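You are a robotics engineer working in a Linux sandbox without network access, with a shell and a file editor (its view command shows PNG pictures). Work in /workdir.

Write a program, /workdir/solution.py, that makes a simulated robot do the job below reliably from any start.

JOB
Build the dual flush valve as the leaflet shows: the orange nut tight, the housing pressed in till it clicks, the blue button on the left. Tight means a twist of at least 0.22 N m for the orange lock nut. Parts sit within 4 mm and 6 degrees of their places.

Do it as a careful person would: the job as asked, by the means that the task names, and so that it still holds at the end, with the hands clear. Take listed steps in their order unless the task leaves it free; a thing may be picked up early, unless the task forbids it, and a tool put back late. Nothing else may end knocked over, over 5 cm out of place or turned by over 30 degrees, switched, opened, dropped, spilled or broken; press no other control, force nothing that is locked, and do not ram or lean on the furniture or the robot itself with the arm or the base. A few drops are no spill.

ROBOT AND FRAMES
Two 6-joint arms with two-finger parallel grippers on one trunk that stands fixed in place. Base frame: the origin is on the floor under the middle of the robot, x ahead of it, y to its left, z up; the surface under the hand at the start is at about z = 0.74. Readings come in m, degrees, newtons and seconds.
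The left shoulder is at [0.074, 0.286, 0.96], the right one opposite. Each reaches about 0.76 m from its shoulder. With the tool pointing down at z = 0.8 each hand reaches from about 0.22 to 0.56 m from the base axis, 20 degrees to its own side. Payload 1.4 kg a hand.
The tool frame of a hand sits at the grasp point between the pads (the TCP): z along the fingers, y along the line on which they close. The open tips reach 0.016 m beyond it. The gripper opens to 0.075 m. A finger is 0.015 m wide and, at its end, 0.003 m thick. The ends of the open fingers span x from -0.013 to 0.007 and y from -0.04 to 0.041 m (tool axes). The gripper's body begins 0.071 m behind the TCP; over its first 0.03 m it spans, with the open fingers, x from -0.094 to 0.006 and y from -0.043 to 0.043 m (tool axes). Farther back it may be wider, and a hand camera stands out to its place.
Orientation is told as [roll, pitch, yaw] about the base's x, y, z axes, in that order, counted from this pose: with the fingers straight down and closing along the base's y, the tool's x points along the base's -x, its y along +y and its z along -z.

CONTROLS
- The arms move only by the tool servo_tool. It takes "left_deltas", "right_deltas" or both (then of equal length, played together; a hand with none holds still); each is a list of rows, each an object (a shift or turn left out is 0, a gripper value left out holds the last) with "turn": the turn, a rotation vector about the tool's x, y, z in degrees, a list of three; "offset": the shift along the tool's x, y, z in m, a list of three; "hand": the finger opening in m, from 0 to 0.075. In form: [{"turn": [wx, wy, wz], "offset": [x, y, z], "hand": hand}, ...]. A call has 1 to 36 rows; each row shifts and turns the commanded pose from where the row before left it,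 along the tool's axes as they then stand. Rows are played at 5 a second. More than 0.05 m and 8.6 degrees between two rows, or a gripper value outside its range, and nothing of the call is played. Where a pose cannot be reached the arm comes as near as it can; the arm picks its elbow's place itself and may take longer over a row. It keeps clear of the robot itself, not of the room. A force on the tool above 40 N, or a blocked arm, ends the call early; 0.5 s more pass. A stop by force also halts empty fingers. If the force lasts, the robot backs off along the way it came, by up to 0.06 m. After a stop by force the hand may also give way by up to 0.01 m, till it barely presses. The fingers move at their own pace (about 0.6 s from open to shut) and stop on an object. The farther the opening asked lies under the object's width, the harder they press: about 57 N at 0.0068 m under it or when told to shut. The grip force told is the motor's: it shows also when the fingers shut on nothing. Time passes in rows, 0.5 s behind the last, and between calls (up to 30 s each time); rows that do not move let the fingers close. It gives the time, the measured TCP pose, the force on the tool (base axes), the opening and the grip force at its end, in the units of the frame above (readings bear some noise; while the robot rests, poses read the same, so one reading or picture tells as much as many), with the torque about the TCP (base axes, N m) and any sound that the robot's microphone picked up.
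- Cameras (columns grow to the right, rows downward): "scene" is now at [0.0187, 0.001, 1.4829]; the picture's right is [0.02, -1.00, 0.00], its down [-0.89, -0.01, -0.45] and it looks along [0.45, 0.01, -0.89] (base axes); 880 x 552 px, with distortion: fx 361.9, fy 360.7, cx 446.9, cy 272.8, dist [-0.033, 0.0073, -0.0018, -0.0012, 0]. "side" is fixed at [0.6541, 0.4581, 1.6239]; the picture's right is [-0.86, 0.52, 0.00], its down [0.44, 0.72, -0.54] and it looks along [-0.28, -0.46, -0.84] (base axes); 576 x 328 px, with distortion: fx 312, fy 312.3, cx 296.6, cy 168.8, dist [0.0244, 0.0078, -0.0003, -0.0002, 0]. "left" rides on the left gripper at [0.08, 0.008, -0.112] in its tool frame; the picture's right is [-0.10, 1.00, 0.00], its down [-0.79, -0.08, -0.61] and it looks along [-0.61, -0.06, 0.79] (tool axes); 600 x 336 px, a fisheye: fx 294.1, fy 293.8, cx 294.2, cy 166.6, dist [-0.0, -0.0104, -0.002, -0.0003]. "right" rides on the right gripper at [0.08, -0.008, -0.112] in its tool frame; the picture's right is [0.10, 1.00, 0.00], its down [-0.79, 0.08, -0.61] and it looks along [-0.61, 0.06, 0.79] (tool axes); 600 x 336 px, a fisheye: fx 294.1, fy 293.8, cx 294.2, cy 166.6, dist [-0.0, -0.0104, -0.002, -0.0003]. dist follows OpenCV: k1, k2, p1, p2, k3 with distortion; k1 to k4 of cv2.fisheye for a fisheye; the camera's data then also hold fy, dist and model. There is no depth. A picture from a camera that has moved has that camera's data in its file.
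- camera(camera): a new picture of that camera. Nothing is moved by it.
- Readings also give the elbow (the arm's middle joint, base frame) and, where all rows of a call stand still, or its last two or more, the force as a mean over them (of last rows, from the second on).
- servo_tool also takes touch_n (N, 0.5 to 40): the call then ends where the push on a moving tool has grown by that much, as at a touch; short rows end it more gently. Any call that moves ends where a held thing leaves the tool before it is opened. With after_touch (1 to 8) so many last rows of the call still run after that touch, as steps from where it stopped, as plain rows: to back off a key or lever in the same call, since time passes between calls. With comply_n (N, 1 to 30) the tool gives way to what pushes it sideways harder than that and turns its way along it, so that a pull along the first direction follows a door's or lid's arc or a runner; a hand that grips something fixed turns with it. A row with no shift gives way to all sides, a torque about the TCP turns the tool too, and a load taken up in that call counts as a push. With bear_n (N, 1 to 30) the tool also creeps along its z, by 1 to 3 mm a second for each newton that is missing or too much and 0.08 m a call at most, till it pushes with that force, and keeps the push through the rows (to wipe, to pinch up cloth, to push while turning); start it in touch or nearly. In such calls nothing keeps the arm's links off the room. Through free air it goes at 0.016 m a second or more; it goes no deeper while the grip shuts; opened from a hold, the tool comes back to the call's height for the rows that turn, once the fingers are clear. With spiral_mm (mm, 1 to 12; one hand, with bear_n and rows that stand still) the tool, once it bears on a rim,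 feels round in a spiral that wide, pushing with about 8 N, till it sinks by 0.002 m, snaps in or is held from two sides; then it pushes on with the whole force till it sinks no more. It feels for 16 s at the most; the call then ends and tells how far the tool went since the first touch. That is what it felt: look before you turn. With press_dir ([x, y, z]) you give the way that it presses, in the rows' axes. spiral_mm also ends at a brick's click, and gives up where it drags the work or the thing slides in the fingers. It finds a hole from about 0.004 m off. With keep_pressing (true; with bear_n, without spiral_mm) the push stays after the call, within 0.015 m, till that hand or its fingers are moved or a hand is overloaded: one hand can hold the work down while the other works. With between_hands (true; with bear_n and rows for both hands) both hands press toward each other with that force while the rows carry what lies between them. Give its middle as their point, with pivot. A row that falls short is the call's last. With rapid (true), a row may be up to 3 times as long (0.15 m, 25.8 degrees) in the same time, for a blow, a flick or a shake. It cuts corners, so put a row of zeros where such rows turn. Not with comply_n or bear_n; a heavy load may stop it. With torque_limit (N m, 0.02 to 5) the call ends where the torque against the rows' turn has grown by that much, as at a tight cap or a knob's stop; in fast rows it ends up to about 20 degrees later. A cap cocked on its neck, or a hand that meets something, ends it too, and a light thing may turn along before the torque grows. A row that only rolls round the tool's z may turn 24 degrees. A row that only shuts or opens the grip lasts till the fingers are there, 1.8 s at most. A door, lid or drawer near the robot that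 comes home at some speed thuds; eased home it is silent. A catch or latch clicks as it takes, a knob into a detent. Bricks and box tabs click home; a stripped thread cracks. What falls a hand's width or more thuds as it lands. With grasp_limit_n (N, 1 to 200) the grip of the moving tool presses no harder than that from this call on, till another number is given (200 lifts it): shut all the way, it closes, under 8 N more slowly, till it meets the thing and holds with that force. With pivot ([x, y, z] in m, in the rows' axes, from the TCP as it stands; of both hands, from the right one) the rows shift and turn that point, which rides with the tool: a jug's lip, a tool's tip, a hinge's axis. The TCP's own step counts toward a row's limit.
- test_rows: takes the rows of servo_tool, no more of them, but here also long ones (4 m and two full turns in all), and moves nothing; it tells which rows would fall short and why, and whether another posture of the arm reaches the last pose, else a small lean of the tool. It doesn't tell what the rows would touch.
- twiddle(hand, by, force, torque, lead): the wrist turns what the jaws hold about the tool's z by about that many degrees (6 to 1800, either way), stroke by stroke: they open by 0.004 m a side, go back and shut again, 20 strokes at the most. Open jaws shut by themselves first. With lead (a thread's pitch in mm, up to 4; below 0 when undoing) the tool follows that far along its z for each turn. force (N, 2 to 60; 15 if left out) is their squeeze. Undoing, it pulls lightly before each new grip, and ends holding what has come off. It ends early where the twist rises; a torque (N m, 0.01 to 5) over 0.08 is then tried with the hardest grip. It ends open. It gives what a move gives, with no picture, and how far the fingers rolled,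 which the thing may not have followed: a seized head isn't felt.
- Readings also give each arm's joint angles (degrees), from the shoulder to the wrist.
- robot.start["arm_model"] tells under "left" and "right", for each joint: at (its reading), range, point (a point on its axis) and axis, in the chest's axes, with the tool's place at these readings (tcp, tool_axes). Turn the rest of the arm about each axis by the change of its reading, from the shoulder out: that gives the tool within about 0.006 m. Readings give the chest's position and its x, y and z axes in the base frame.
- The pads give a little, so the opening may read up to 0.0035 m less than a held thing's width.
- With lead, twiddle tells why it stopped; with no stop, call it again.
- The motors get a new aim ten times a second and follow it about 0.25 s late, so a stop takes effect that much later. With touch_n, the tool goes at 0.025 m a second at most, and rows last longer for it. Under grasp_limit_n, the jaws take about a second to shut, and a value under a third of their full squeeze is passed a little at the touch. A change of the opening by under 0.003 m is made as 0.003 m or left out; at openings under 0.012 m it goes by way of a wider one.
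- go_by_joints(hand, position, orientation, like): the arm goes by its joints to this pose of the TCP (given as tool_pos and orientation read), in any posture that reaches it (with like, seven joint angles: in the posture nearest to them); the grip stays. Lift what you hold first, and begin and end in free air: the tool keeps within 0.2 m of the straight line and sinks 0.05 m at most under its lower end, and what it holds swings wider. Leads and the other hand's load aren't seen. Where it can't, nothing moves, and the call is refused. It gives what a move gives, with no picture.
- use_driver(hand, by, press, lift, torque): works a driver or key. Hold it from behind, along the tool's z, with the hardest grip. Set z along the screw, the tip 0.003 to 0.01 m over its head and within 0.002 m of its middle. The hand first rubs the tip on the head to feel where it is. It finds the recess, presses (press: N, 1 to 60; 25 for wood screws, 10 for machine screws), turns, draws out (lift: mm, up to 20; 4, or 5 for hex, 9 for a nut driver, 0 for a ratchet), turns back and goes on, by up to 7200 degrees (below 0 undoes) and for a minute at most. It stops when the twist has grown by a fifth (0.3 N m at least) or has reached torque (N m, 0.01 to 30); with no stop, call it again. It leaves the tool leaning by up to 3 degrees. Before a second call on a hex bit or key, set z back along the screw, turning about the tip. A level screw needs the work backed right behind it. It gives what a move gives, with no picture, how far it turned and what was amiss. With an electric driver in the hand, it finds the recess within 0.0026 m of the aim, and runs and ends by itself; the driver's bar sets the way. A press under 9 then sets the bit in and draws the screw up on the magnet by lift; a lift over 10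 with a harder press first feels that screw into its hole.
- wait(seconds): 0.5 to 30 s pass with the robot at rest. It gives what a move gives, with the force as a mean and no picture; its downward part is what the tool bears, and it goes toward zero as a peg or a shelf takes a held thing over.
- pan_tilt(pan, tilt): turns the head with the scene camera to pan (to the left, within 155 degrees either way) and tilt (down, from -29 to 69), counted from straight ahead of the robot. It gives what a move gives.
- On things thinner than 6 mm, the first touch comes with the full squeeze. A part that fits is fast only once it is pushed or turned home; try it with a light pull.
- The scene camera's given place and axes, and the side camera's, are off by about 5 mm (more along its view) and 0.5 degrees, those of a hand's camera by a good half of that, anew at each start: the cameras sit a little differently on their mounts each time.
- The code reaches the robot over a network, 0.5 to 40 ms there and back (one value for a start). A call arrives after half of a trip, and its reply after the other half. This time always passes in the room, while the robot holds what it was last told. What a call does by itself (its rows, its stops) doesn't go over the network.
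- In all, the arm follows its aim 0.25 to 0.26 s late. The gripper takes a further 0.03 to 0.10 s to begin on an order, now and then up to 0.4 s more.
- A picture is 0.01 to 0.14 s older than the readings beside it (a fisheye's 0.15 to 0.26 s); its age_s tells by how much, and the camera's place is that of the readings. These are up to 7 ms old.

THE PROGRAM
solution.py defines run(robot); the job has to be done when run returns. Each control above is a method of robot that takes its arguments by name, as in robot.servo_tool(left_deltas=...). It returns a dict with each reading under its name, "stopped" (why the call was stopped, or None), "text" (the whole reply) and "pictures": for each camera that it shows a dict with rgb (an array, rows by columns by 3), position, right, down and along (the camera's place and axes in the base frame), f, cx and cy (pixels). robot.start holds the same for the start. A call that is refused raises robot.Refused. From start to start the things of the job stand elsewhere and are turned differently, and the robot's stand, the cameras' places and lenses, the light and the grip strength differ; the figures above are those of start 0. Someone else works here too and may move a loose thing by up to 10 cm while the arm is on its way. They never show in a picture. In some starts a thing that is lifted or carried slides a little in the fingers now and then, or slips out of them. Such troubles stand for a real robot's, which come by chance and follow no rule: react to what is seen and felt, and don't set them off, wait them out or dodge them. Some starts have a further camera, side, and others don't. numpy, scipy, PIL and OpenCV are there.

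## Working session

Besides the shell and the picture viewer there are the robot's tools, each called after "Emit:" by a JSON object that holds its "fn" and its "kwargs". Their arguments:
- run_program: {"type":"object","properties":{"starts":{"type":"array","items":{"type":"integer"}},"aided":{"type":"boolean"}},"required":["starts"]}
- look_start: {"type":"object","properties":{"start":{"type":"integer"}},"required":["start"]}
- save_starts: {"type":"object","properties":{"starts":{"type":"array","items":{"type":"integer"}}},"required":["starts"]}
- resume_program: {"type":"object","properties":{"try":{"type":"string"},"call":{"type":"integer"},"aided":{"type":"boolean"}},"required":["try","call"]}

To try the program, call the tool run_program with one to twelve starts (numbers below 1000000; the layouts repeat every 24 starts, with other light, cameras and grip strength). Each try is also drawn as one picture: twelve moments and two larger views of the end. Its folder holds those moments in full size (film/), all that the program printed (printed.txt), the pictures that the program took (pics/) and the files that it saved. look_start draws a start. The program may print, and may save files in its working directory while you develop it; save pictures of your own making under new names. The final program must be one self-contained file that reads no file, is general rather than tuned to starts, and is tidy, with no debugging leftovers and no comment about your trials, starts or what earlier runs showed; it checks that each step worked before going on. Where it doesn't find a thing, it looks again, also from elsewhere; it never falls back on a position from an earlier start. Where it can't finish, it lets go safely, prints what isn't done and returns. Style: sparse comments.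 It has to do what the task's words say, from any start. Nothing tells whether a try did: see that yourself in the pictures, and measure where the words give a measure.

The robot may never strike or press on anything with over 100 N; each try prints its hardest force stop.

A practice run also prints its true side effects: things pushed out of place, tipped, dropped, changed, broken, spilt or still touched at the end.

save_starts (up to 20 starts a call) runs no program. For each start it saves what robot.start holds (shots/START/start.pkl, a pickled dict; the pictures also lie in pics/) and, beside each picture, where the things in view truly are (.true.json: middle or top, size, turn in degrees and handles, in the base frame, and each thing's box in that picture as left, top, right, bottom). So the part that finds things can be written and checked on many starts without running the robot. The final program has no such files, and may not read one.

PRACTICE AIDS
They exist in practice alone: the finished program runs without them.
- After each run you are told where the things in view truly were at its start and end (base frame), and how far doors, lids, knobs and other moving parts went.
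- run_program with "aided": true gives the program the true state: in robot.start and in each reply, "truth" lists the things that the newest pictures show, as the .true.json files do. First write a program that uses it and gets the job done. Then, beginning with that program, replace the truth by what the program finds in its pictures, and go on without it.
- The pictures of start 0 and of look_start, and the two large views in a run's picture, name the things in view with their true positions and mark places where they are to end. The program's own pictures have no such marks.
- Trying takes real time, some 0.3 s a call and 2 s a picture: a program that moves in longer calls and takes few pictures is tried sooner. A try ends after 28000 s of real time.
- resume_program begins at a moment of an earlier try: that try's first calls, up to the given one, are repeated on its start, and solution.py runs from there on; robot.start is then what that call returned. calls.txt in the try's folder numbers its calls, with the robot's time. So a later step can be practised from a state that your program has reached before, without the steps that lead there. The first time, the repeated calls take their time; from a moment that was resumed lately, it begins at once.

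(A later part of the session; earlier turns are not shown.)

```bash
cd /workdir && cat src/d_arm.py src/e_scene.py
```

```text
# ---------------------------------------------------------------- soft arms

LIMITS = np.radians([[-148, 173], [-88, 118], [14, 175], [-88, 88], [2, 178], [-118, 118]])
STIFFNESS = np.array([80.0, 80.0, 80.0, 10.0, 10.0, 10.0])
LAG = np.radians([0.25, 1.0, 0.65, 0.6, 0.6, 0.6])
SCATTER = np.radians([0.05, 0.12, 0.3, 0.08, 0.07, 0.08])
OPEN = 0.075

# An arm's error state: joint offsets, sag, base shift, tool shift and turn, and play in the joints.
OFFSET, SAG, BASE, TIP, PLAY = slice(0, 6), slice(6, 9), slice(9, 12), slice(12, 18), slice(18, 24)
PLAY_SPREAD = np.radians([0.2, 0.2, 0.2, 0.3, 0.3, 0.3])
ARM_SPREAD = np.r_[[1.5 * DEG] * 6, [3 * DEG] * 3, [2 * MM] * 3, [1 * MM] * 3, [0.3 * DEG] * 3, PLAY_SPREAD]


def pose_read(reply, hand):
    turn = Rotation.from_euler("xyz", reply[hand + "_orientation"], degrees=True).as_matrix()
    return pose(reply[hand + "_tool_pos"], turn @ DOWN)


def row_between(a, b):
    step = inv(a) @ b
    return {"offset": step[:3, 3].round(4).tolist(), "turn": np.degrees(rotvec(step[:3, :3])).round(2).tolist()}


class Arm:
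    """Keeps the commanded joint angles, and a model of where the tool truly is at given readings."""

    def __init__(self, robot, hand, error):
        self.robot, self.hand, self.error = robot, hand, error
        self.other = self.parent = self.held = None
        self.read(robot.start)
        self.aim = self.q_seen = self.q
        self.ordered = pose_read(robot.start, hand)
        self.opening = OPEN
        self.told_mount = inv(pose_read(robot.start, hand)) @ Picture(robot.start["pictures"][hand]).told
        self.mount = self.told_mount

    def read(self, reply):
        self.q = inverse(self.hand, pose_read(reply, self.hand))
        if self.q is None:
            self.q = np.radians(np.delete(reply[self.hand + "_joint angles"], 2))
        self.width = reply[self.hand + "_grip_width"]
        self.force = np.array(reply[self.hand + "_contact_force"])
        self.torque = np.array(reply[self.hand + "_wrist_torque"])

    def bend(self, q, error):
        pitch = np.cumsum(q[1:4])
        reach = np.array([0.264 * np.sin(pitch[0]), 0.252 * np.sin(pitch[1] - 0.24), 0.15 * np.sin(pitch[2])])
        sag = np.r_[0, error[SAG] * np.cumsum(reach[::-1])[::-1], 0, 0]
        return error[OFFSET] + sag + error[PLAY]

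    def true(self, q, error=None):
        error = self.error if error is None else error
        return pose(error[BASE]) @ forward(self.hand, q + self.bend(q, error)) @ nudge(np.eye(4), error[TIP])

    def solve(self, tool, margin=3 * DEG):
        """The readings at which the tool is truly at this pose, or None."""
        links = inverse(self.hand, pose(-self.error[BASE]) @ tool @ inv(nudge(np.eye(4), self.error[TIP])))
        if links is None:
            return None
        q = links - self.bend(links - self.bend(links, self.error), self.error)
        return q if np.all((q > LIMITS[:, 0] + margin) & (q < LIMITS[:, 1] - margin)) else None

    @property
    def pose(self):
        return self.true(self.q)

    def jacobian(self, point):
        tool, points, axes = linkage(self.hand, self.q)
        return np.hstack([np.cross(axes, apply(tool, point) - points), axes]).T

    def balls(self, q, width):
        """Rows of centre and radius that outline the gripper and the arm."""
        gripper = gripper_balls(round(width / MM))
        joints = linkage(self.hand, q)[1]
        links = np.vstack([np.linspace(joints[i], joints[i + 1], n) for i, n in ((1, 7), (2, 7), (3, 3))])
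        return np.vstack([np.c_[apply(self.true(q), gripper[:, :3]), gripper[:, 3]], np.c_[links, [0.055] * 17]])

    def command(self, aims, rest=3, **options):
        aims = [np.clip(q, LIMITS[:, 0] + 0.3 * DEG, LIMITS[:, 1] - 0.3 * DEG) for q in aims]
        rows, last = [], self.aim
        for aim in aims:
            step = gap(forward(self.hand, aim), forward(self.hand, last))
            n = int(max(np.linalg.norm(step[:3]) / 0.04, np.linalg.norm(step[3:]) / (7 * DEG))) + 1
            for q in np.linspace(last, aim, n + 1)[1:]:
                rows.append(row_between(self.ordered, forward(self.hand, q)))
                self.ordered = self.ordered @ pose(rows[-1]["offset"], rot(np.radians(rows[-1]["turn"])))
            last = aim
        rows += [{}] * rest
        rows[0] = {**rows[0], "hand": self.opening}
        for i in range(0, len(rows), 36):
            reply = self.robot.servo_tool(**{self.hand + "_deltas": rows[i:i + 36]}, **options)
            self.read(reply)
            self.other.read(reply)
        self.aim = last
        return reply

    def follow(self, path, rest=4, **options):
        """Goes through these readings, aiming ahead of each joint by its friction."""
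        lead, last, aims = np.clip(self.aim - self.q, -1.5 * LAG, 1.5 * LAG), self.q, []
        for q in path:
            moves = np.abs(q - last) > 0.15 * DEG
            lead = np.where(moves, LAG * np.sign(q - last), lead)
            last = np.where(moves, q, last)
            aims.append(q + lead)
        return self.command(aims, rest, **options)

    def glide(self, goal, frame, step=10 * MM, **options):
        """Takes a frame that rides on the tool straight to goal."""
        start = self.pose @ frame
        way = gap(goal, start)
        rows = int(max(np.linalg.norm(way[:3]) / step, np.linalg.norm(way[3:]) / (4 * DEG))) + 2
        path = [self.solve(nudge(start, way * share) @ inv(frame), 0) for share in np.linspace(0, 1, rows + 1)[1:]]
        if any(q is None for q in path):
            raise Trouble("the way is out of reach")
        return self.follow(path, **options)

    def trim(self, goal, frame, weights):
        """One small step that brings the frame riding on the tool nearer to goal, by as few joints as will do."""
        miss = weights @ gap(goal, self.pose @ frame)
        slopes = weights @ self.jacobian(frame[:3, 3])
        lead, best = self.aim - self.q, (np.inf, None)
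        for code in range(1, 64):
            use = (code >> np.arange(6) & 1) > 0
            step = np.zeros(6)
            part = slopes[:, use]
            step[use] = np.linalg.solve(part.T @ part + np.eye(use.sum()) / (3 * DEG) ** 2, part.T @ miss)
            slack = np.maximum(LAG - lead * np.sign(step), 0) / LAG
            noise = use * SCATTER * (1 + 0.5 * np.minimum(slack, 1)) * np.linalg.norm(slopes, axis=0)
            best = min(best, (np.sum((miss - slopes @ step) ** 2) + np.sum(noise ** 2), code, step))
        step = best[2]
        way = np.sign(step)
        self.command([np.where(way != 0, self.q + step + way * np.maximum(lead * way, 0.8 * LAG), self.aim)])

    def settle(self, goal, frame, weights, tries=10):
        for _ in range(tries):
            if self.miss(goal, frame, weights) < 1:
                return
            self.trim(goal, frame, weights)

    def miss(self, goal, frame, weights):
        miss = weights @ gap(goal, self.pose @ frame)
        return max(np.hypot(*miss[:2]), abs(miss[2]), np.hypot(*miss[3:5]), abs(miss[5]))

    def set_fingers(self, opening, rest=6, **options):
        self.opening = float(np.clip(opening, 0, OPEN))
        return self.command([self.aim], rest, **options)


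def within(sideways, height, lean, yaw):
    """Weights for misses of a pose, from what is allowed in mm and degrees."""
    return np.diag(1 / np.array([sideways * MM, sideways * MM, height * MM, lean * DEG, lean * DEG, yaw * DEG]))
# ---------------------------------------------------------------- what is known of the scene

def spread(centre, sizes, origin):
    """Nudges of a frame at origin that shift and turn it about the pose centre by these mm and degrees."""
    r = centre[:3, :3]
    swing = np.cross(r.T, origin - centre[:3, 3]).T
    return np.block([[r, swing], [np.zeros((3, 3)), r]]) * (np.array(sizes) * np.repeat([MM, DEG], 3))


class Fixture:
    def __init__(self, shape, state):
        self.shape, self.state, self.parent = shape, state, None

    @property
    def pose(self):
        return upright((self.state[0], self.state[1], BOARD_Z), self.state[2])


ROUND = 24


class Part:
    """A part rides on its parent: the board, the outlet or an arm. Measures are given in mm.

    seat: its place in the outlet's frame; entry: its height there when it meets its guides;
    grips: rows of height, width and the azimuths from which the fingers may come.
    """

    def __init__(self, name, shape, tint, symmetry, seat, entry, grips, guides=(), drop=0, squeeze=18):
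        self.name, self.shape, self.tint, self.symmetry = name, shape, tint, symmetry
        self.seat, self.entry, self.drop = pose(np.array(seat) * MM), entry * MM, drop * MM
        self.grips, self.guides, self.squeeze = grips, guides, squeeze
        self.height = shape.skin[:, 2].max()
        self.parent = self.local = None

    @property
    def pose(self):
        return self.parent.pose @ self.local

    def attach(self, parent, world):
        self.parent, self.local = parent, inv(parent.pose) @ world


def valve_parts():
    """The parts in the leaflet's order."""
    around, across, square = range(0, 360, 15), (90, 270), (0, 90, 180, 270)
    seal = Part("red seal", seal_shape(), "red", ROUND, (0, 0, 28), 70, [(15, 24, around)], (), 5, 5)
    tube = Part("overflow tube", tube_shape(), "grey", ROUND, (0, 0, 42.8), 70, [(55, 20, around), (68, 20, around)])
    green = Part("green float", float_shape(20), "green", ROUND, (0, 0, 48.5), 122.8, [(14, 35, around)], [tube])
    blue = Part("blue float", float_shape(30), "blue", ROUND, (0, 0, 68.5), 122.8, [(18, 35, around)], [tube])
    cage = Part("cage", cage_shape(), "pale", ROUND, (0, 0, 35.5), 98.5, [(75, 43, around)], [blue])
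    nut = Part("orange nut", nut_shape(), "orange", ROUND, (0, 0, 35.5), 102.5, [(15, 57.4, around)], [cage])
    legs = [Part(name, leg_shape(), "pale", ROUND, (0, y, 20), 34.8, [(g, 12, around) for g in (85, 110)])
            for name, y in (("left leg", SOCKET_Y), ("right leg", -SOCKET_Y))]
    bridge = Part("bridge", bridge_shape(), "pale", 2, (0, 0, 145), 156, [(g, 32, across) for g in (9, 12)], legs)
    housing = Part("button housing", housing_shape(), "pale", 2, (0, 0, 148), 156,
                   [(20, 34, across), (20, 60, (0, 180))], [bridge])
    buttons = [Part(tint + " button", button_shape(dot), tint, 4, (0, y, 132), 158, [(47, 22.4, square)], [housing], 3)
               for tint, dot, y in (("blue", 6.5, 13.8), ("green", 3.5, -13.8))]
    return [seal, tube, green, blue, cage, nut, *legs, bridge, housing, *buttons]


class Scene:
    """One Kalman filter over both arms' errors and the places of board and outlet."""

    def __init__(self, robot):
        self.robot = robot
        self.state = np.r_[np.zeros(48), 0.46, 0.03, 0, 0.46, 0.03, 0]
        self.cov = np.diag(np.r_[ARM_SPREAD, ARM_SPREAD, np.zeros(6)] ** 2)
        self.arms = [Arm(robot, hand, self.state[24 * i:24 * i + 24]) for i, hand in enumerate(HANDS)]
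        self.arms[0].other, self.arms[1].other = self.arms[::-1]
        self.board, self.outlet = Fixture(board_shape(), self.state[48:51]), Fixture(outlet_shape(), self.state[51:])
        self.anchors = self.arms + [self.board, self.outlet]
        self.parts = valve_parts()
        self.loosen(0.05, 2 * DEG, 0.02)

    def loosen(self, shift, turn, apart=0.1):
        """Allows for board and outlet having moved, together and a share of that apart."""
        self.cov[48:, 48:] += np.kron([[1, 1], [1, 1 + apart ** 2]], np.diag([shift, shift, turn]) ** 2)

    def shoot(self, arm):
        picture = Picture(self.robot.camera(camera=arm.hand)["pictures"][arm.hand])
        picture.arm, picture.width, picture.mount = arm, arm.width, arm.mount
        q = inverse(arm.hand, picture.told @ inv(arm.told_mount))
        arm.q = arm.q if q is None else q
        return picture

    def _age(self):
        keep, fresh = np.ones(54), np.zeros(54)
        for i, arm in enumerate(self.arms):
            share = np.exp(-np.abs(arm.q - arm.q_seen) / (12 * DEG) - 0.003)
            keep[24 * i:][PLAY], fresh[24 * i:][PLAY] = share, (1 - share ** 2) * PLAY_SPREAD ** 2
            arm.q_seen = arm.q
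        self.state *= keep
        self.cov = self.cov * np.outer(keep, keep) + np.diag(fresh)
        self.loosen(0.05 * MM, 0.02 * DEG, 1.0)

    def _nudges(self, change):
        """How a change of the state would nudge the anchors."""
        before, kept = [a.pose for a in self.anchors], self.state.copy()
        self.state += change
        after = [a.pose for a in self.anchors]
        self.state[:] = kept
        return np.concatenate([gap(a, b) for a, b in zip(after, before)])

    def screens(self, things, place):
        out = [(thing, thing.shape, place(thing), 1 * MM) for thing in things]
        return out + [(arm, gripper_solid(round(arm.width / MM)), place(arm), 1.5 * MM) for arm in self.arms]

    def fit(self, pictures, free=None, tries=60):
        """Fits board, outlet and the free parts, each with its spread, to new pictures. Nothing is taken over yet."""
        free = free or {}
        self._age()
        values, vectors = np.linalg.eigh(self.cov)
        root = vectors * np.sqrt(np.maximum(values, 0))
        u, s, vt = np.linalg.svd(np.array([self._nudges(1e-3 * c) for c in root.T]).T / 1e-3, full_matrices=False)
        things = self.anchors + list(free)
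        known = [self.board, self.outlet] + [part for part in self.parts if part.parent]
        start = {thing: thing.pose for thing in self.anchors}

        def world(thing, x):
            base = start[thing] if thing in start else world(thing.parent, x) @ thing.local
            return nudge(base, x[6 * things.index(thing):][:6]) if thing in things else base

        terms = []
        for picture in pictures:
            def place(thing, arm=picture.arm):
                return lambda x: inv(world(arm, x) @ arm.mount) @ world(thing, x)
            screens = self.screens(known, place)
            for thing in things[2:]:
                others = [screen[1:] for screen in screens if screen[0] is not thing]
                terms.append(Term(picture, thing.shape, place(thing), others, thing=thing))
        fit = Fit(terms, block_diag((u * s)[:, :18], *free.values()), tries)
        fit.gain, fit.poses = root @ vt[:18].T, {thing: world(thing, fit.x) for thing in things}
        return fit

    def accept(self, fit):
        self.state += fit.gain @ fit.z[:18]
        self.cov -= fit.gain @ (np.eye(18) - np.linalg.inv(fit.info)[:18, :18]) @ fit.gain.T
        for thing, world in fit.poses.items():
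            if thing.parent:
                thing.local = inv(fit.poses[thing.parent]) @ world
        for term in fit.terms:
            term.picture.camera = inv(fit.poses[self.board]) @ fit.poses[term.picture.arm] @ term.picture.arm.mount

    def fit_mount(self, arm, pictures):
        """Finds how the camera sits from pictures of the fingers."""
        terms = [Term(picture, finger_edges(picture.width), lambda x: inv(nudge(arm.told_mount, x))) for picture in pictures]
        fit = Fit(terms, np.repeat([3 * MM, 0.3 * DEG], 3))
        arm.mount = nudge(arm.told_mount, fit.x)
        return fit.support > 0.5

    def mouth(self, part):
        """The part's pose as it meets its guides, where these stand now."""
        if not part.guides:
            return self.outlet.pose @ pose((*part.seat[:2, 3], part.entry))
        tops = np.array([apply(guide.pose, guide.height * UP) for guide in part.guides])
        yaw = yaw_of(self.outlet.pose)
        if len(tops) == 2:
            yaw = np.arctan2(tops[1, 0] - tops[0, 0], tops[0, 1] - tops[1, 1])
        elif part.symmetry != ROUND:
            yaw += wrap(yaw_of(part.guides[0].pose) - yaw, np.pi)
        return upright((*tops.mean(0)[:2], BOARD_Z + part.entry), yaw) @ pose((*part.seat[:2, 3], 0))

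    def sight(self, picture):
        """Finds the outlet anew by its yellow strip."""
        arm, kept, best = picture.arm, (self.state.copy(), self.cov.copy()), (0.0, None)
        ends = (STRIP + [[0, 30, 0], [0, -30, 0]]) * MM

        def expected(change):
            self.state += change
            pixels = picture.project(apply(inv(arm.pose @ arm.mount) @ self.outlet.pose, ends)).ravel()
            self.state -= change
            return pixels

        for pixels in strip_ends(picture, arm.pose @ arm.mount):
            self.loosen(0.05, 5 * DEG, 0.02)
            mean = self.state.copy()
            for _ in range(4):
                here = expected(0)
                slopes = np.array([expected(step) - here for step in 1e-5 * np.eye(54)]).T / 1e-5
                gain = self.cov @ slopes.T @ np.linalg.inv(slopes @ self.cov @ slopes.T + 9 * np.eye(4))
                self.state[:] = mean + gain @ (pixels.ravel() - here + slopes @ (self.state - mean))
            self.cov -= gain @ slopes @ self.cov
            fit = self.fit([picture], tries=200)
            if fit.count(self.outlet) > 120 and fit.backing(self.outlet) > max(best[0], 0.4):
                self.accept(fit)
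                best = fit.backing(self.outlet), (self.state.copy(), self.cov.copy(), picture.camera)
            self.state[:], self.cov = kept[0], kept[1].copy()
        if best[1]:
            self.state[:], self.cov, picture.camera = best[1]
        return best[1] is not None


def strip_ends(picture, camera):
    """For each yellow patch of about the strip's size, the pixels of its left and right end."""
    red, green, blue = np.moveaxis(picture.rgb, 2, 0)
    yellow = (np.minimum(red, green) - blue) / (np.maximum(red, green) + 20)
    raised = yellow - cv2.morphologyEx(yellow, cv2.MORPH_OPEN, np.ones((25, 25), np.uint8))
    labels, count = ndimage.label((raised > 0.2) & (green > 0.65 * red) & (red > 0.8 * green))
    for label in 1 + np.flatnonzero(np.bincount(labels.ravel())[1:] > 40):
        pixels = np.argwhere(labels == label)[:, ::-1]
        rays = picture.rays(pixels) @ camera[:3, :3].T
        spots = camera[:3, 3] + rays * ((BOARD_Z + STRIP[2] * MM - camera[2, 3]) / np.minimum(rays[:, 2:], -0.1))
        middle = spots.mean(0)
        sizes, axes = np.linalg.eigh(np.cov(spots[:, :2].T))
        width, length = np.sqrt(12 * np.abs(sizes))
        if 0.04 < length < 0.08 and 0.005 < width < 0.018 and middle[0] < 0.62:
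            half = np.r_[axes[:, 1], 0] * np.sign(axes[1, 1]) * length / 2
            yield picture.project(apply(inv(camera), [middle + half, middle - half]))
```

```bash
cd /workdir && cat src/f_find.py src/g_plan.py
```

```text
# ---------------------------------------------------------------- finding loose parts

TILE = 40 * MM
TILES = [np.array([x, y, 0]) * TILE for x in np.arange(-6, 5) + 0.25 for y in np.arange(-13, 14)]
SPOTS = np.array([(x, y, 0) for x in np.arange(-4.5, 5) for y in np.arange(-4.5, 5)]) * TILE / 10
BOARD_MIDDLE, BOARD_HALF = np.array([MAT_X, 0]) * MM, np.array([0.150, 0.390])


def ground(points):
    """The height of board or table under these points, in the board's frame."""
    return np.where((np.abs(points[..., :2] - BOARD_MIDDLE) < BOARD_HALF).all(-1), 0, TABLE_Z - BOARD_Z)


def resting(shape, turn, spots):
    """The spots raised so that the shape, turned so, stands on the ground there."""
    skin = shape.skin @ turn.T
    skin = skin[skin[:, 2] < skin[:, 2].min() + 10 * MM]
    return spots + UP * ((ground(spots[:, None] + skin) - skin[:, 2]).max(1) - spots[:, 2])[:, None]


def tints(picture):
    """Masks of the colours that parts have, judged against the mat."""
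    mat = np.array([(x, y, 0) for x in np.arange(-0.14, 0.11, 0.02) for y in np.arange(-0.36, 0.37, 0.02)])
    pixels = picture.project(apply(inv(picture.camera), mat))
    seen = picture.colours(pixels)[picture.shows(pixels, picture.clear)]
    level = np.percentile(seen, 40, axis=0) + 1 if len(seen) > 20 else np.array([46.0, 42.0, 38.0])
    rgb = picture.rgb * (level.mean() / level) + 6
    r, g, b = np.moveaxis(rgb, 2, 0)
    grey = rgb.min(2) > 0.74 * rgb.max(2)
    return {"red": (r > 2.2 * g) & (r > 2.2 * b), "orange": (r > 1.4 * g) & (r > 2.3 * b) & (g > 1.3 * b),
            "green": (g > 1.3 * r) & (g > 1.3 * b), "blue": (b > 1.5 * r) & (b > 1.25 * g),
            "grey": grey, "pale": grey & (g > 1.7 * level.mean())}


def edge_maps(picture):
    """For eight directions, how much more of an edge than usual runs near each pixel."""
    dx, dy = (cv2.Sobel(picture.rgb, cv2.CV_32F, *order) / 8 for order in ((1, 0), (0, 1)))
    floor, whole = 2.5 + 0.03 * picture.rgb.mean(2), np.sqrt((dx ** 2 + dy ** 2).sum(2))
    v, u = np.indices(whole.shape, np.float32)
    maps = []
    for c, s in zip(np.cos(np.arange(8) * np.pi / 8).tolist(), np.sin(np.arange(8) * np.pi / 8).tolist()):
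        size = np.linalg.norm(c * dx + s * dy, axis=2)
        beside = np.maximum(*(cv2.remap(size, u + k * c, v + k * s, cv2.INTER_LINEAR) for k in (-1, 1)))
        edge = np.maximum(size - floor, 0) / (size + floor) * (size >= beside) * (size > 0.9 * whole)
        edge = cv2.GaussianBlur(cv2.dilate(np.sqrt(edge), np.ones((3, 3), np.uint8)), (0, 0), 0.8)
        maps.append((edge - 0.7 * cv2.blur(edge, (25, 25)) - 0.1) * picture.clear)
    return np.array(maps, np.float16)


def prepare(picture):
    """Marks what the picture shows beside its own gripper, and in which colours."""
    v, u = np.mgrid[1:picture.free.shape[0]:3, 1:picture.free.shape[1]:3]
    far = apply(picture.mount, picture.rays(np.c_[u.ravel(), v.ravel()]))
    hidden = gripper_solid(round(picture.width / MM)).hides(picture.mount[:3, 3], far, 2 * MM).reshape(u.shape)
    picture.clear = picture.free * (1 - cv2.resize(hidden.astype(np.uint8), picture.free.shape[::-1]))
    picture.tints = {name: cv2.dilate(mask.astype(np.uint8), np.ones((2, 2), np.uint8)) * picture.clear
                     for name, mask in tints(picture).items()}
    return picture


@lru_cache(None)
def template(shape, direction):
    """Some of the shape's edge points, and as many a little farther along, as seen from that direction."""
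    eye = shape.middle + 0.35 * unit(np.array(direction, float))
    rows = shape.outline(eye)
    rows = rows[~shape.hides(eye, rows[:, :3], -0.25 * MM)]
    rows = rows[np.linspace(0, len(rows) - 1, min(len(rows), 80)).astype(int)]
    return np.vstack([rows[:, :3], rows[:, :3] + 1e-4 * rows[:, 3:6], shape.core]), len(rows)


def pixel_index(picture, pixels):
    height, width = picture.free.shape
    return np.clip(pixels[..., 1] + 0.5, 0, height - 1).astype(int), np.clip(pixels[..., 0] + 0.5, 0, width - 1).astype(int)


def tint_share(part, pictures, place):
    """The share of the part's material that has its colour, if it stands at this place."""
    hits = seen = 0
    for picture in pictures:
        index = pixel_index(picture, picture.project(apply(inv(picture.camera) @ place, part.shape.core)))
        hits, seen = hits + picture.tints[part.tint][index].sum(), seen + picture.clear[index].sum()
    return hits / (seen + 1)


def views_of(pictures, point, most=5):
    """The pictures that show this point from nearest."""
    views = []
    for picture in pictures:
        seen = apply(inv(picture.camera), point)
        if np.linalg.norm(seen) < 0.55 and picture.shows(picture.project(seen), picture.clear):
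            views.append((np.linalg.norm(seen), len(views), picture))
    return [view[2] for view in sorted(views)[:most]]


def attitudes(part, tile, rests):
    """The ways in which the part may lie on this tile."""
    beyond = np.abs(tile[:2] - BOARD_MIDDLE) - BOARD_HALF
    edge = np.eye(3)[beyond.argmax()] * np.sign(tile[beyond.argmax()])
    leans = [0, 11, 22] if abs(beyond.max()) < 0.6 * TILE + 15 * MM else [0]
    for rest in map(rot, np.radians(rests)):
        if part.symmetry == ROUND and abs(rest[2, 2]) > 0.99:
            yaws = [0]
        else:
            period = 2 * np.pi / (part.symmetry if abs(rest[2, 2]) > 0.99 else 1)
            yaws = np.linspace(0, period, int(period * part.shape.radius / (7 * MM)) + 1, endpoint=False)
        for yaw, lean in product(yaws, leans):
            yield rot(np.cross(UP, edge) * lean * DEG) @ rot(UP * yaw) @ rest


def scan(part, tile, turn, views):
    """The spot on a tile at which the part, turned so, matches best."""
    spots = resting(part.shape, turn, tile + SPOTS - turn @ part.shape.middle)
    base, score = pose(spots.mean(0), turn), 0
    for picture in views:
        seen = inv(picture.camera) @ base
        points, n = template(part.shape, tuple(np.rint(5 * unit(inv(seen)[:3, 3] - part.shape.middle))))
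        pixels = picture.project(apply(seen, points))
        along = pixels[n:2 * n] - pixels[:n]
        bins = np.rint(np.arctan2(along[:, 0], -along[:, 1]) * 8 / np.pi).astype(int) % 8
        middles = picture.project(apply(inv(picture.camera), np.vstack([base[:3, 3], spots]) + turn @ part.shape.middle))
        shifts = (middles[1:] - middles[0])[:, None]
        score += picture.edges[(bins, *pixel_index(picture, pixels[:n] + shifts))].mean(1, dtype=float)
        index = pixel_index(picture, pixels[2 * n:] + shifts)
        score += 0.3 * (picture.tints[part.tint][index] - 0.8 * picture.clear[index]).mean(1)
    return score.max() / (len(views) + 1), pose(spots[score.argmax()], turn)


def refine(part, place, views, known):
    """The pose near place that fits best, and how convincing it is."""
    def seen(i, at):
        return lambda x: inv(views[i].camera @ pose(x[6 + 3 * i:][:3])) @ at(x)

    def here(x):
        return nudge(place, x[:6])

    terms = [Term(picture, part.shape, seen(i, here), [(s, seen(i, lambda x, t=t: t), MM) for s, t in known],
                  picture.clear, thing=part) for i, picture in enumerate(views)]
    sizes = spread(place @ pose(part.shape.middle), (3, 3, 3, 5, 5, 5), place[:3, 3])
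    fit = Fit(terms, block_diag(sizes, np.eye(3 * len(views)) * 0.8 * MM), 50)
    found = here(fit.x)
    afloat = abs(resting(part.shape, found[:3, :3], found[None, :3, 3])[0, 2] - found[2, 3])
    trust = fit.count(part) / (fit.count(part) + 40) / (1 + (afloat / (12 * MM)) ** 2)
    return fit.backing(part) * tint_share(part, views, found) * trust, found


def overlaps(shape, place, known):
    core = apply(place, shape.core)
    return any((other.distance(apply(inv(at), core)) < 0).mean() > 0.15 for other, at in known)


def search(part, pictures, known, rests, tiles=TILES):
    """The part's most convincing place in the board's frame; known lists the shapes and places of other things."""
    for picture in pictures:
        if picture.edges is None:
            picture.edges = edge_maps(picture)
    guesses = []
    for tile in tiles:
        views = views_of(pictures, tile + 10 * MM * UP, 4)
        column = (tile + 1.5 * SPOTS)[:, None] + np.outer(np.linspace(-6, 22, 5) * MM, UP)
        votes = [p.tints[part.tint][pixel_index(p, p.project(apply(inv(p.camera), column)))] for p in views]
        if views and (np.mean(votes, axis=0) > 0.6).sum() > 5:
            guesses += [scan(part, tile, turn, views) for turn in attitudes(part, tile, rests)]
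    tried, results = [], [(0.0, None)]
    for _, place in sorted(guesses, key=lambda guess: -guess[0])[:200]:
        ends = apply(place, part.shape.middle + np.outer([-1, 1], part.shape.middle * UP))
        if all(np.abs(ends - other).max() > 9 * MM for other in tried) and not overlaps(part.shape, place, known):
            tried.append(ends)
            results.append(refine(part, place, views_of(pictures, apply(place, part.shape.middle)), known))
            if len(tried) == 6:
                break
    return max(results, key=lambda result: result[0])
# ---------------------------------------------------------------- free space

ROOM = Shape().box(1500, 1500, 600, TABLE_Z / MM).box(300, 600, 600, 870, (-145, 0)).tube(40, 800, 1500, 0, (0, 0))
SHOULDERS = Shape().tube(70, 860, 1010, 0, (60, 300)).tube(70, 860, 1010, 0, (60, -300))
LEAFLET = Shape().box(4, 330, 0, 330)
UNSEEN = Shape().box(220, 500, 0, 140)
RAISE = np.array([0, -1.0, 0, 1.0, 0, 0])
TRAVEL_GAP = 22 * MM


class Space:
    """The obstacles that one arm has to mind, as they stand now."""

    def __init__(self, scene, arm, other=True, moved=None):
        self.arm = arm
        places = {part: part.pose for part in scene.parts if part.parent and part.parent not in scene.arms}
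        places.update(moved or {})
        self.solids = [(thing.shape, thing.pose) for thing in (scene.board, scene.outlet)]
        self.solids += [(part.shape, place) for part, place in places.items() if place is not None]
        self.solids += [(ROOM, np.eye(4)), (LEAFLET, scene.board.pose @ pose((0.145, 0, -0.009), rot((0, 32 * DEG, 0))))]
        if any(part.parent is None for part in scene.parts):
            self.solids.append((UNSEEN, scene.board.pose))
        self.solids = [(shape, inv(place), apply(place, shape.middle)) for shape, place in self.solids]
        self.rival = self.outline(arm.other, arm.other.q, arm.other.width) if other else None

    @staticmethod
    def outline(arm, q, width):
        balls = arm.balls(q, width)
        if arm.held:
            skin = apply(arm.true(q) @ arm.held.local, arm.held.shape.skin)
            balls = np.vstack([np.c_[skin, np.zeros(len(skin))], balls])
        return balls

    def clearance(self, q, width, loaded=True, enough=30 * MM):
        balls = self.outline(self.arm, q, width) if loaded else self.arm.balls(q, width)
        points, radii = balls[:, :3], balls[:, 3]
        least = min(enough, (SHOULDERS.distance(points[:-17]) - radii[:-17]).min())
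        for shape, back, middle in self.solids:
            near = np.linalg.norm(points - middle, axis=1) - radii < shape.radius + least
            if near.any():
                least = min(least, (shape.distance(apply(back, points[near])) - radii[near]).min())
        if self.rival is not None:
            apart = cdist(points[::-2], self.rival[::-2, :3]) - radii[::-2, None] - self.rival[::-2, 3]
            least = min(least, apart.min() - 10 * MM)
        return least

    def route(self, goal):
        """A path of readings to goal that rises as far as it takes to keep clear, or None."""
        arm = self.arm
        ends = [(arm.true(q)[:3, 3], self.clearance(q, arm.width)) for q in (arm.q, goal)]
        rises = np.radians([0, 5, 10, 16, 24, 34])
        for a, b in sorted(product(rises, rises), key=sum):
            corners = np.clip([arm.q, arm.q + a * RAISE, goal + b * RAISE, goal], *(LIMITS.T + [[2 * DEG], [-2 * DEG]]))
            path = np.vstack([between(p, q) for p, q in zip(corners, corners[1:])])
            for q in path[np.argsort(np.arange(len(path)) % 5, kind="stable")]:
                here = arm.true(q)[:3, 3]
                need = min(TRAVEL_GAP, *(free + 0.15 * np.linalg.norm(here - end) - 3 * MM for end, free in ends))
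                if self.clearance(q, arm.width) < need:
                    break
            else:
                return path
        return None


def between(a, b):
    """Readings from a to b, one for each row, that start and end gently."""
    size = np.max(np.abs(b - a) / np.radians([4, 3.5, 4, 6, 7, 10]))
    share = np.linspace(0, 1, int(1.4 * size + 2.5) if size > 0.02 else 1)[1:, None]
    return a + (b - a) * (0.4 * share + 0.3 * (1 - np.cos(np.pi * share)))


def awkward(q):
    """How far a posture is from a comfortable one."""
    slack = np.minimum(q - LIMITS[:, 0], LIMITS[:, 1] - q) / np.radians([20, 20, 35, 14, 35, 25])
    return 3 * np.sum(np.maximum(1 - slack, 0) ** 2) + 0.25 * (q[4] - np.pi / 2) ** 2 + 0.15 * q[5] ** 2


def viewpoint(space, target, distances, slopes, cost, ray=20 * DEG):
    """Readings that put target in the camera's clear view; cost(eye, azimuth) ranks them."""
    arm, options = space.arm, []
    for distance, slope, azimuth in product(distances, np.radians(slopes), np.radians(np.arange(-150, 151, 15))):
        eye = target - distance * (heading(azimuth) * np.sin(slope) - UP * np.cos(slope))
        turn = attitude(azimuth, slope - ray)
        q = arm.solve(pose(eye - turn @ arm.mount[:3, 3], turn), 6 * DEG)
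        if q is not None:
            options.append((awkward(q) + cost(eye, azimuth), q))
    for _, q in sorted(options, key=lambda option: option[0]):
        if space.clearance(q, OPEN) > TRAVEL_GAP:
            yield q


# ---------------------------------------------------------------- grasps

CONTACT = pose(np.array([-1, 0, 10]) * MM)
TAKE_GAP, GIVE_GAP = 14 * MM, 6 * MM
TILTS = np.radians([-30, -15, 0, 10, 20, 30, 40, 50, 60, 75])


def raised(t, height):
    return pose(UP * height) @ t


def fits(space, tool, width, opening, lift):
    """A cost for holding something of this width with the tool there, or None if there is no room."""
    arm = space.arm
    q, above = arm.solve(tool), arm.solve(raised(tool, 10 * MM))
    if q is None or above is None or arm.solve(raised(tool, lift)) is None:
        return None
    if min(space.clearance(q, w, False) for w in (width, opening)) < 0.5 * MM:
        return None
    room = space.clearance(above, opening, False, 10 * MM)
    return None if room < 2.5 * MM else 3 * (1 - room / (10 * MM)) ** 2


def ranked(arm, tools):
    """Cost and pose of the tool poses that the arm reaches, the most comfortable first."""
    postures = [(arm.solve(tool), tool) for tool in tools]
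    return sorted(((awkward(q), tool) for q, tool in postures if q is not None), key=lambda option: option[0])


def best_fit(space, options, *sizes):
    best = (np.inf, None)
    for cost, tool in options:
        if cost < best[0]:
            extra = fits(space, tool, *sizes)
            if extra is not None and cost + extra < best[0]:
                best = (cost + extra, tool)
    return best


def spins(part, place):
    return [place @ upright((0, 0, 0), 2 * np.pi * k / part.symmetry) for k in range(part.symmetry)]


def plan_grasp(scene, part, goals, lift):
    """Cost, arm, tool pose and width of the best grasp with which the part can also be set down at a goal."""
    plans = []
    for arm in scene.arms:
        space = Space(scene, arm, False, {part: None})
        for (height, width, azimuths), tilt in product(part.grips, TILTS):
            holds = [pose(UP * height * MM, attitude(a * DEG, tilt)) @ inv(CONTACT) for a in azimuths]
            for group in [holds] if part.symmetry in (ROUND, 4) else [[hold] for hold in holds]:
                takes = ranked(arm, [part.pose @ hold for hold in group])
                gives = takes and ranked(arm, [spin @ group[0] for goal in goals for spin in spins(part, goal)])
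                if gives:
                    base = 0.5 * (tilt - 15 * DEG) ** 2
                    plans.append((base + takes[0][0] + gives[0][0], base, space, takes, gives, width * MM))
    best = (np.inf, None, None, None)
    for least, base, space, takes, gives, width in sorted(plans, key=lambda plan: plan[0]):
        if least < best[0]:
            take, tool = best_fit(space, takes, width, min(width + TAKE_GAP, OPEN), 60 * MM)
            cost = base + take + (best_fit(space, gives, width, width + GIVE_GAP, lift)[0] if take < best[0] else 0)
            if cost < best[0]:
                best = (cost, space.arm, tool, width)
    return best
```

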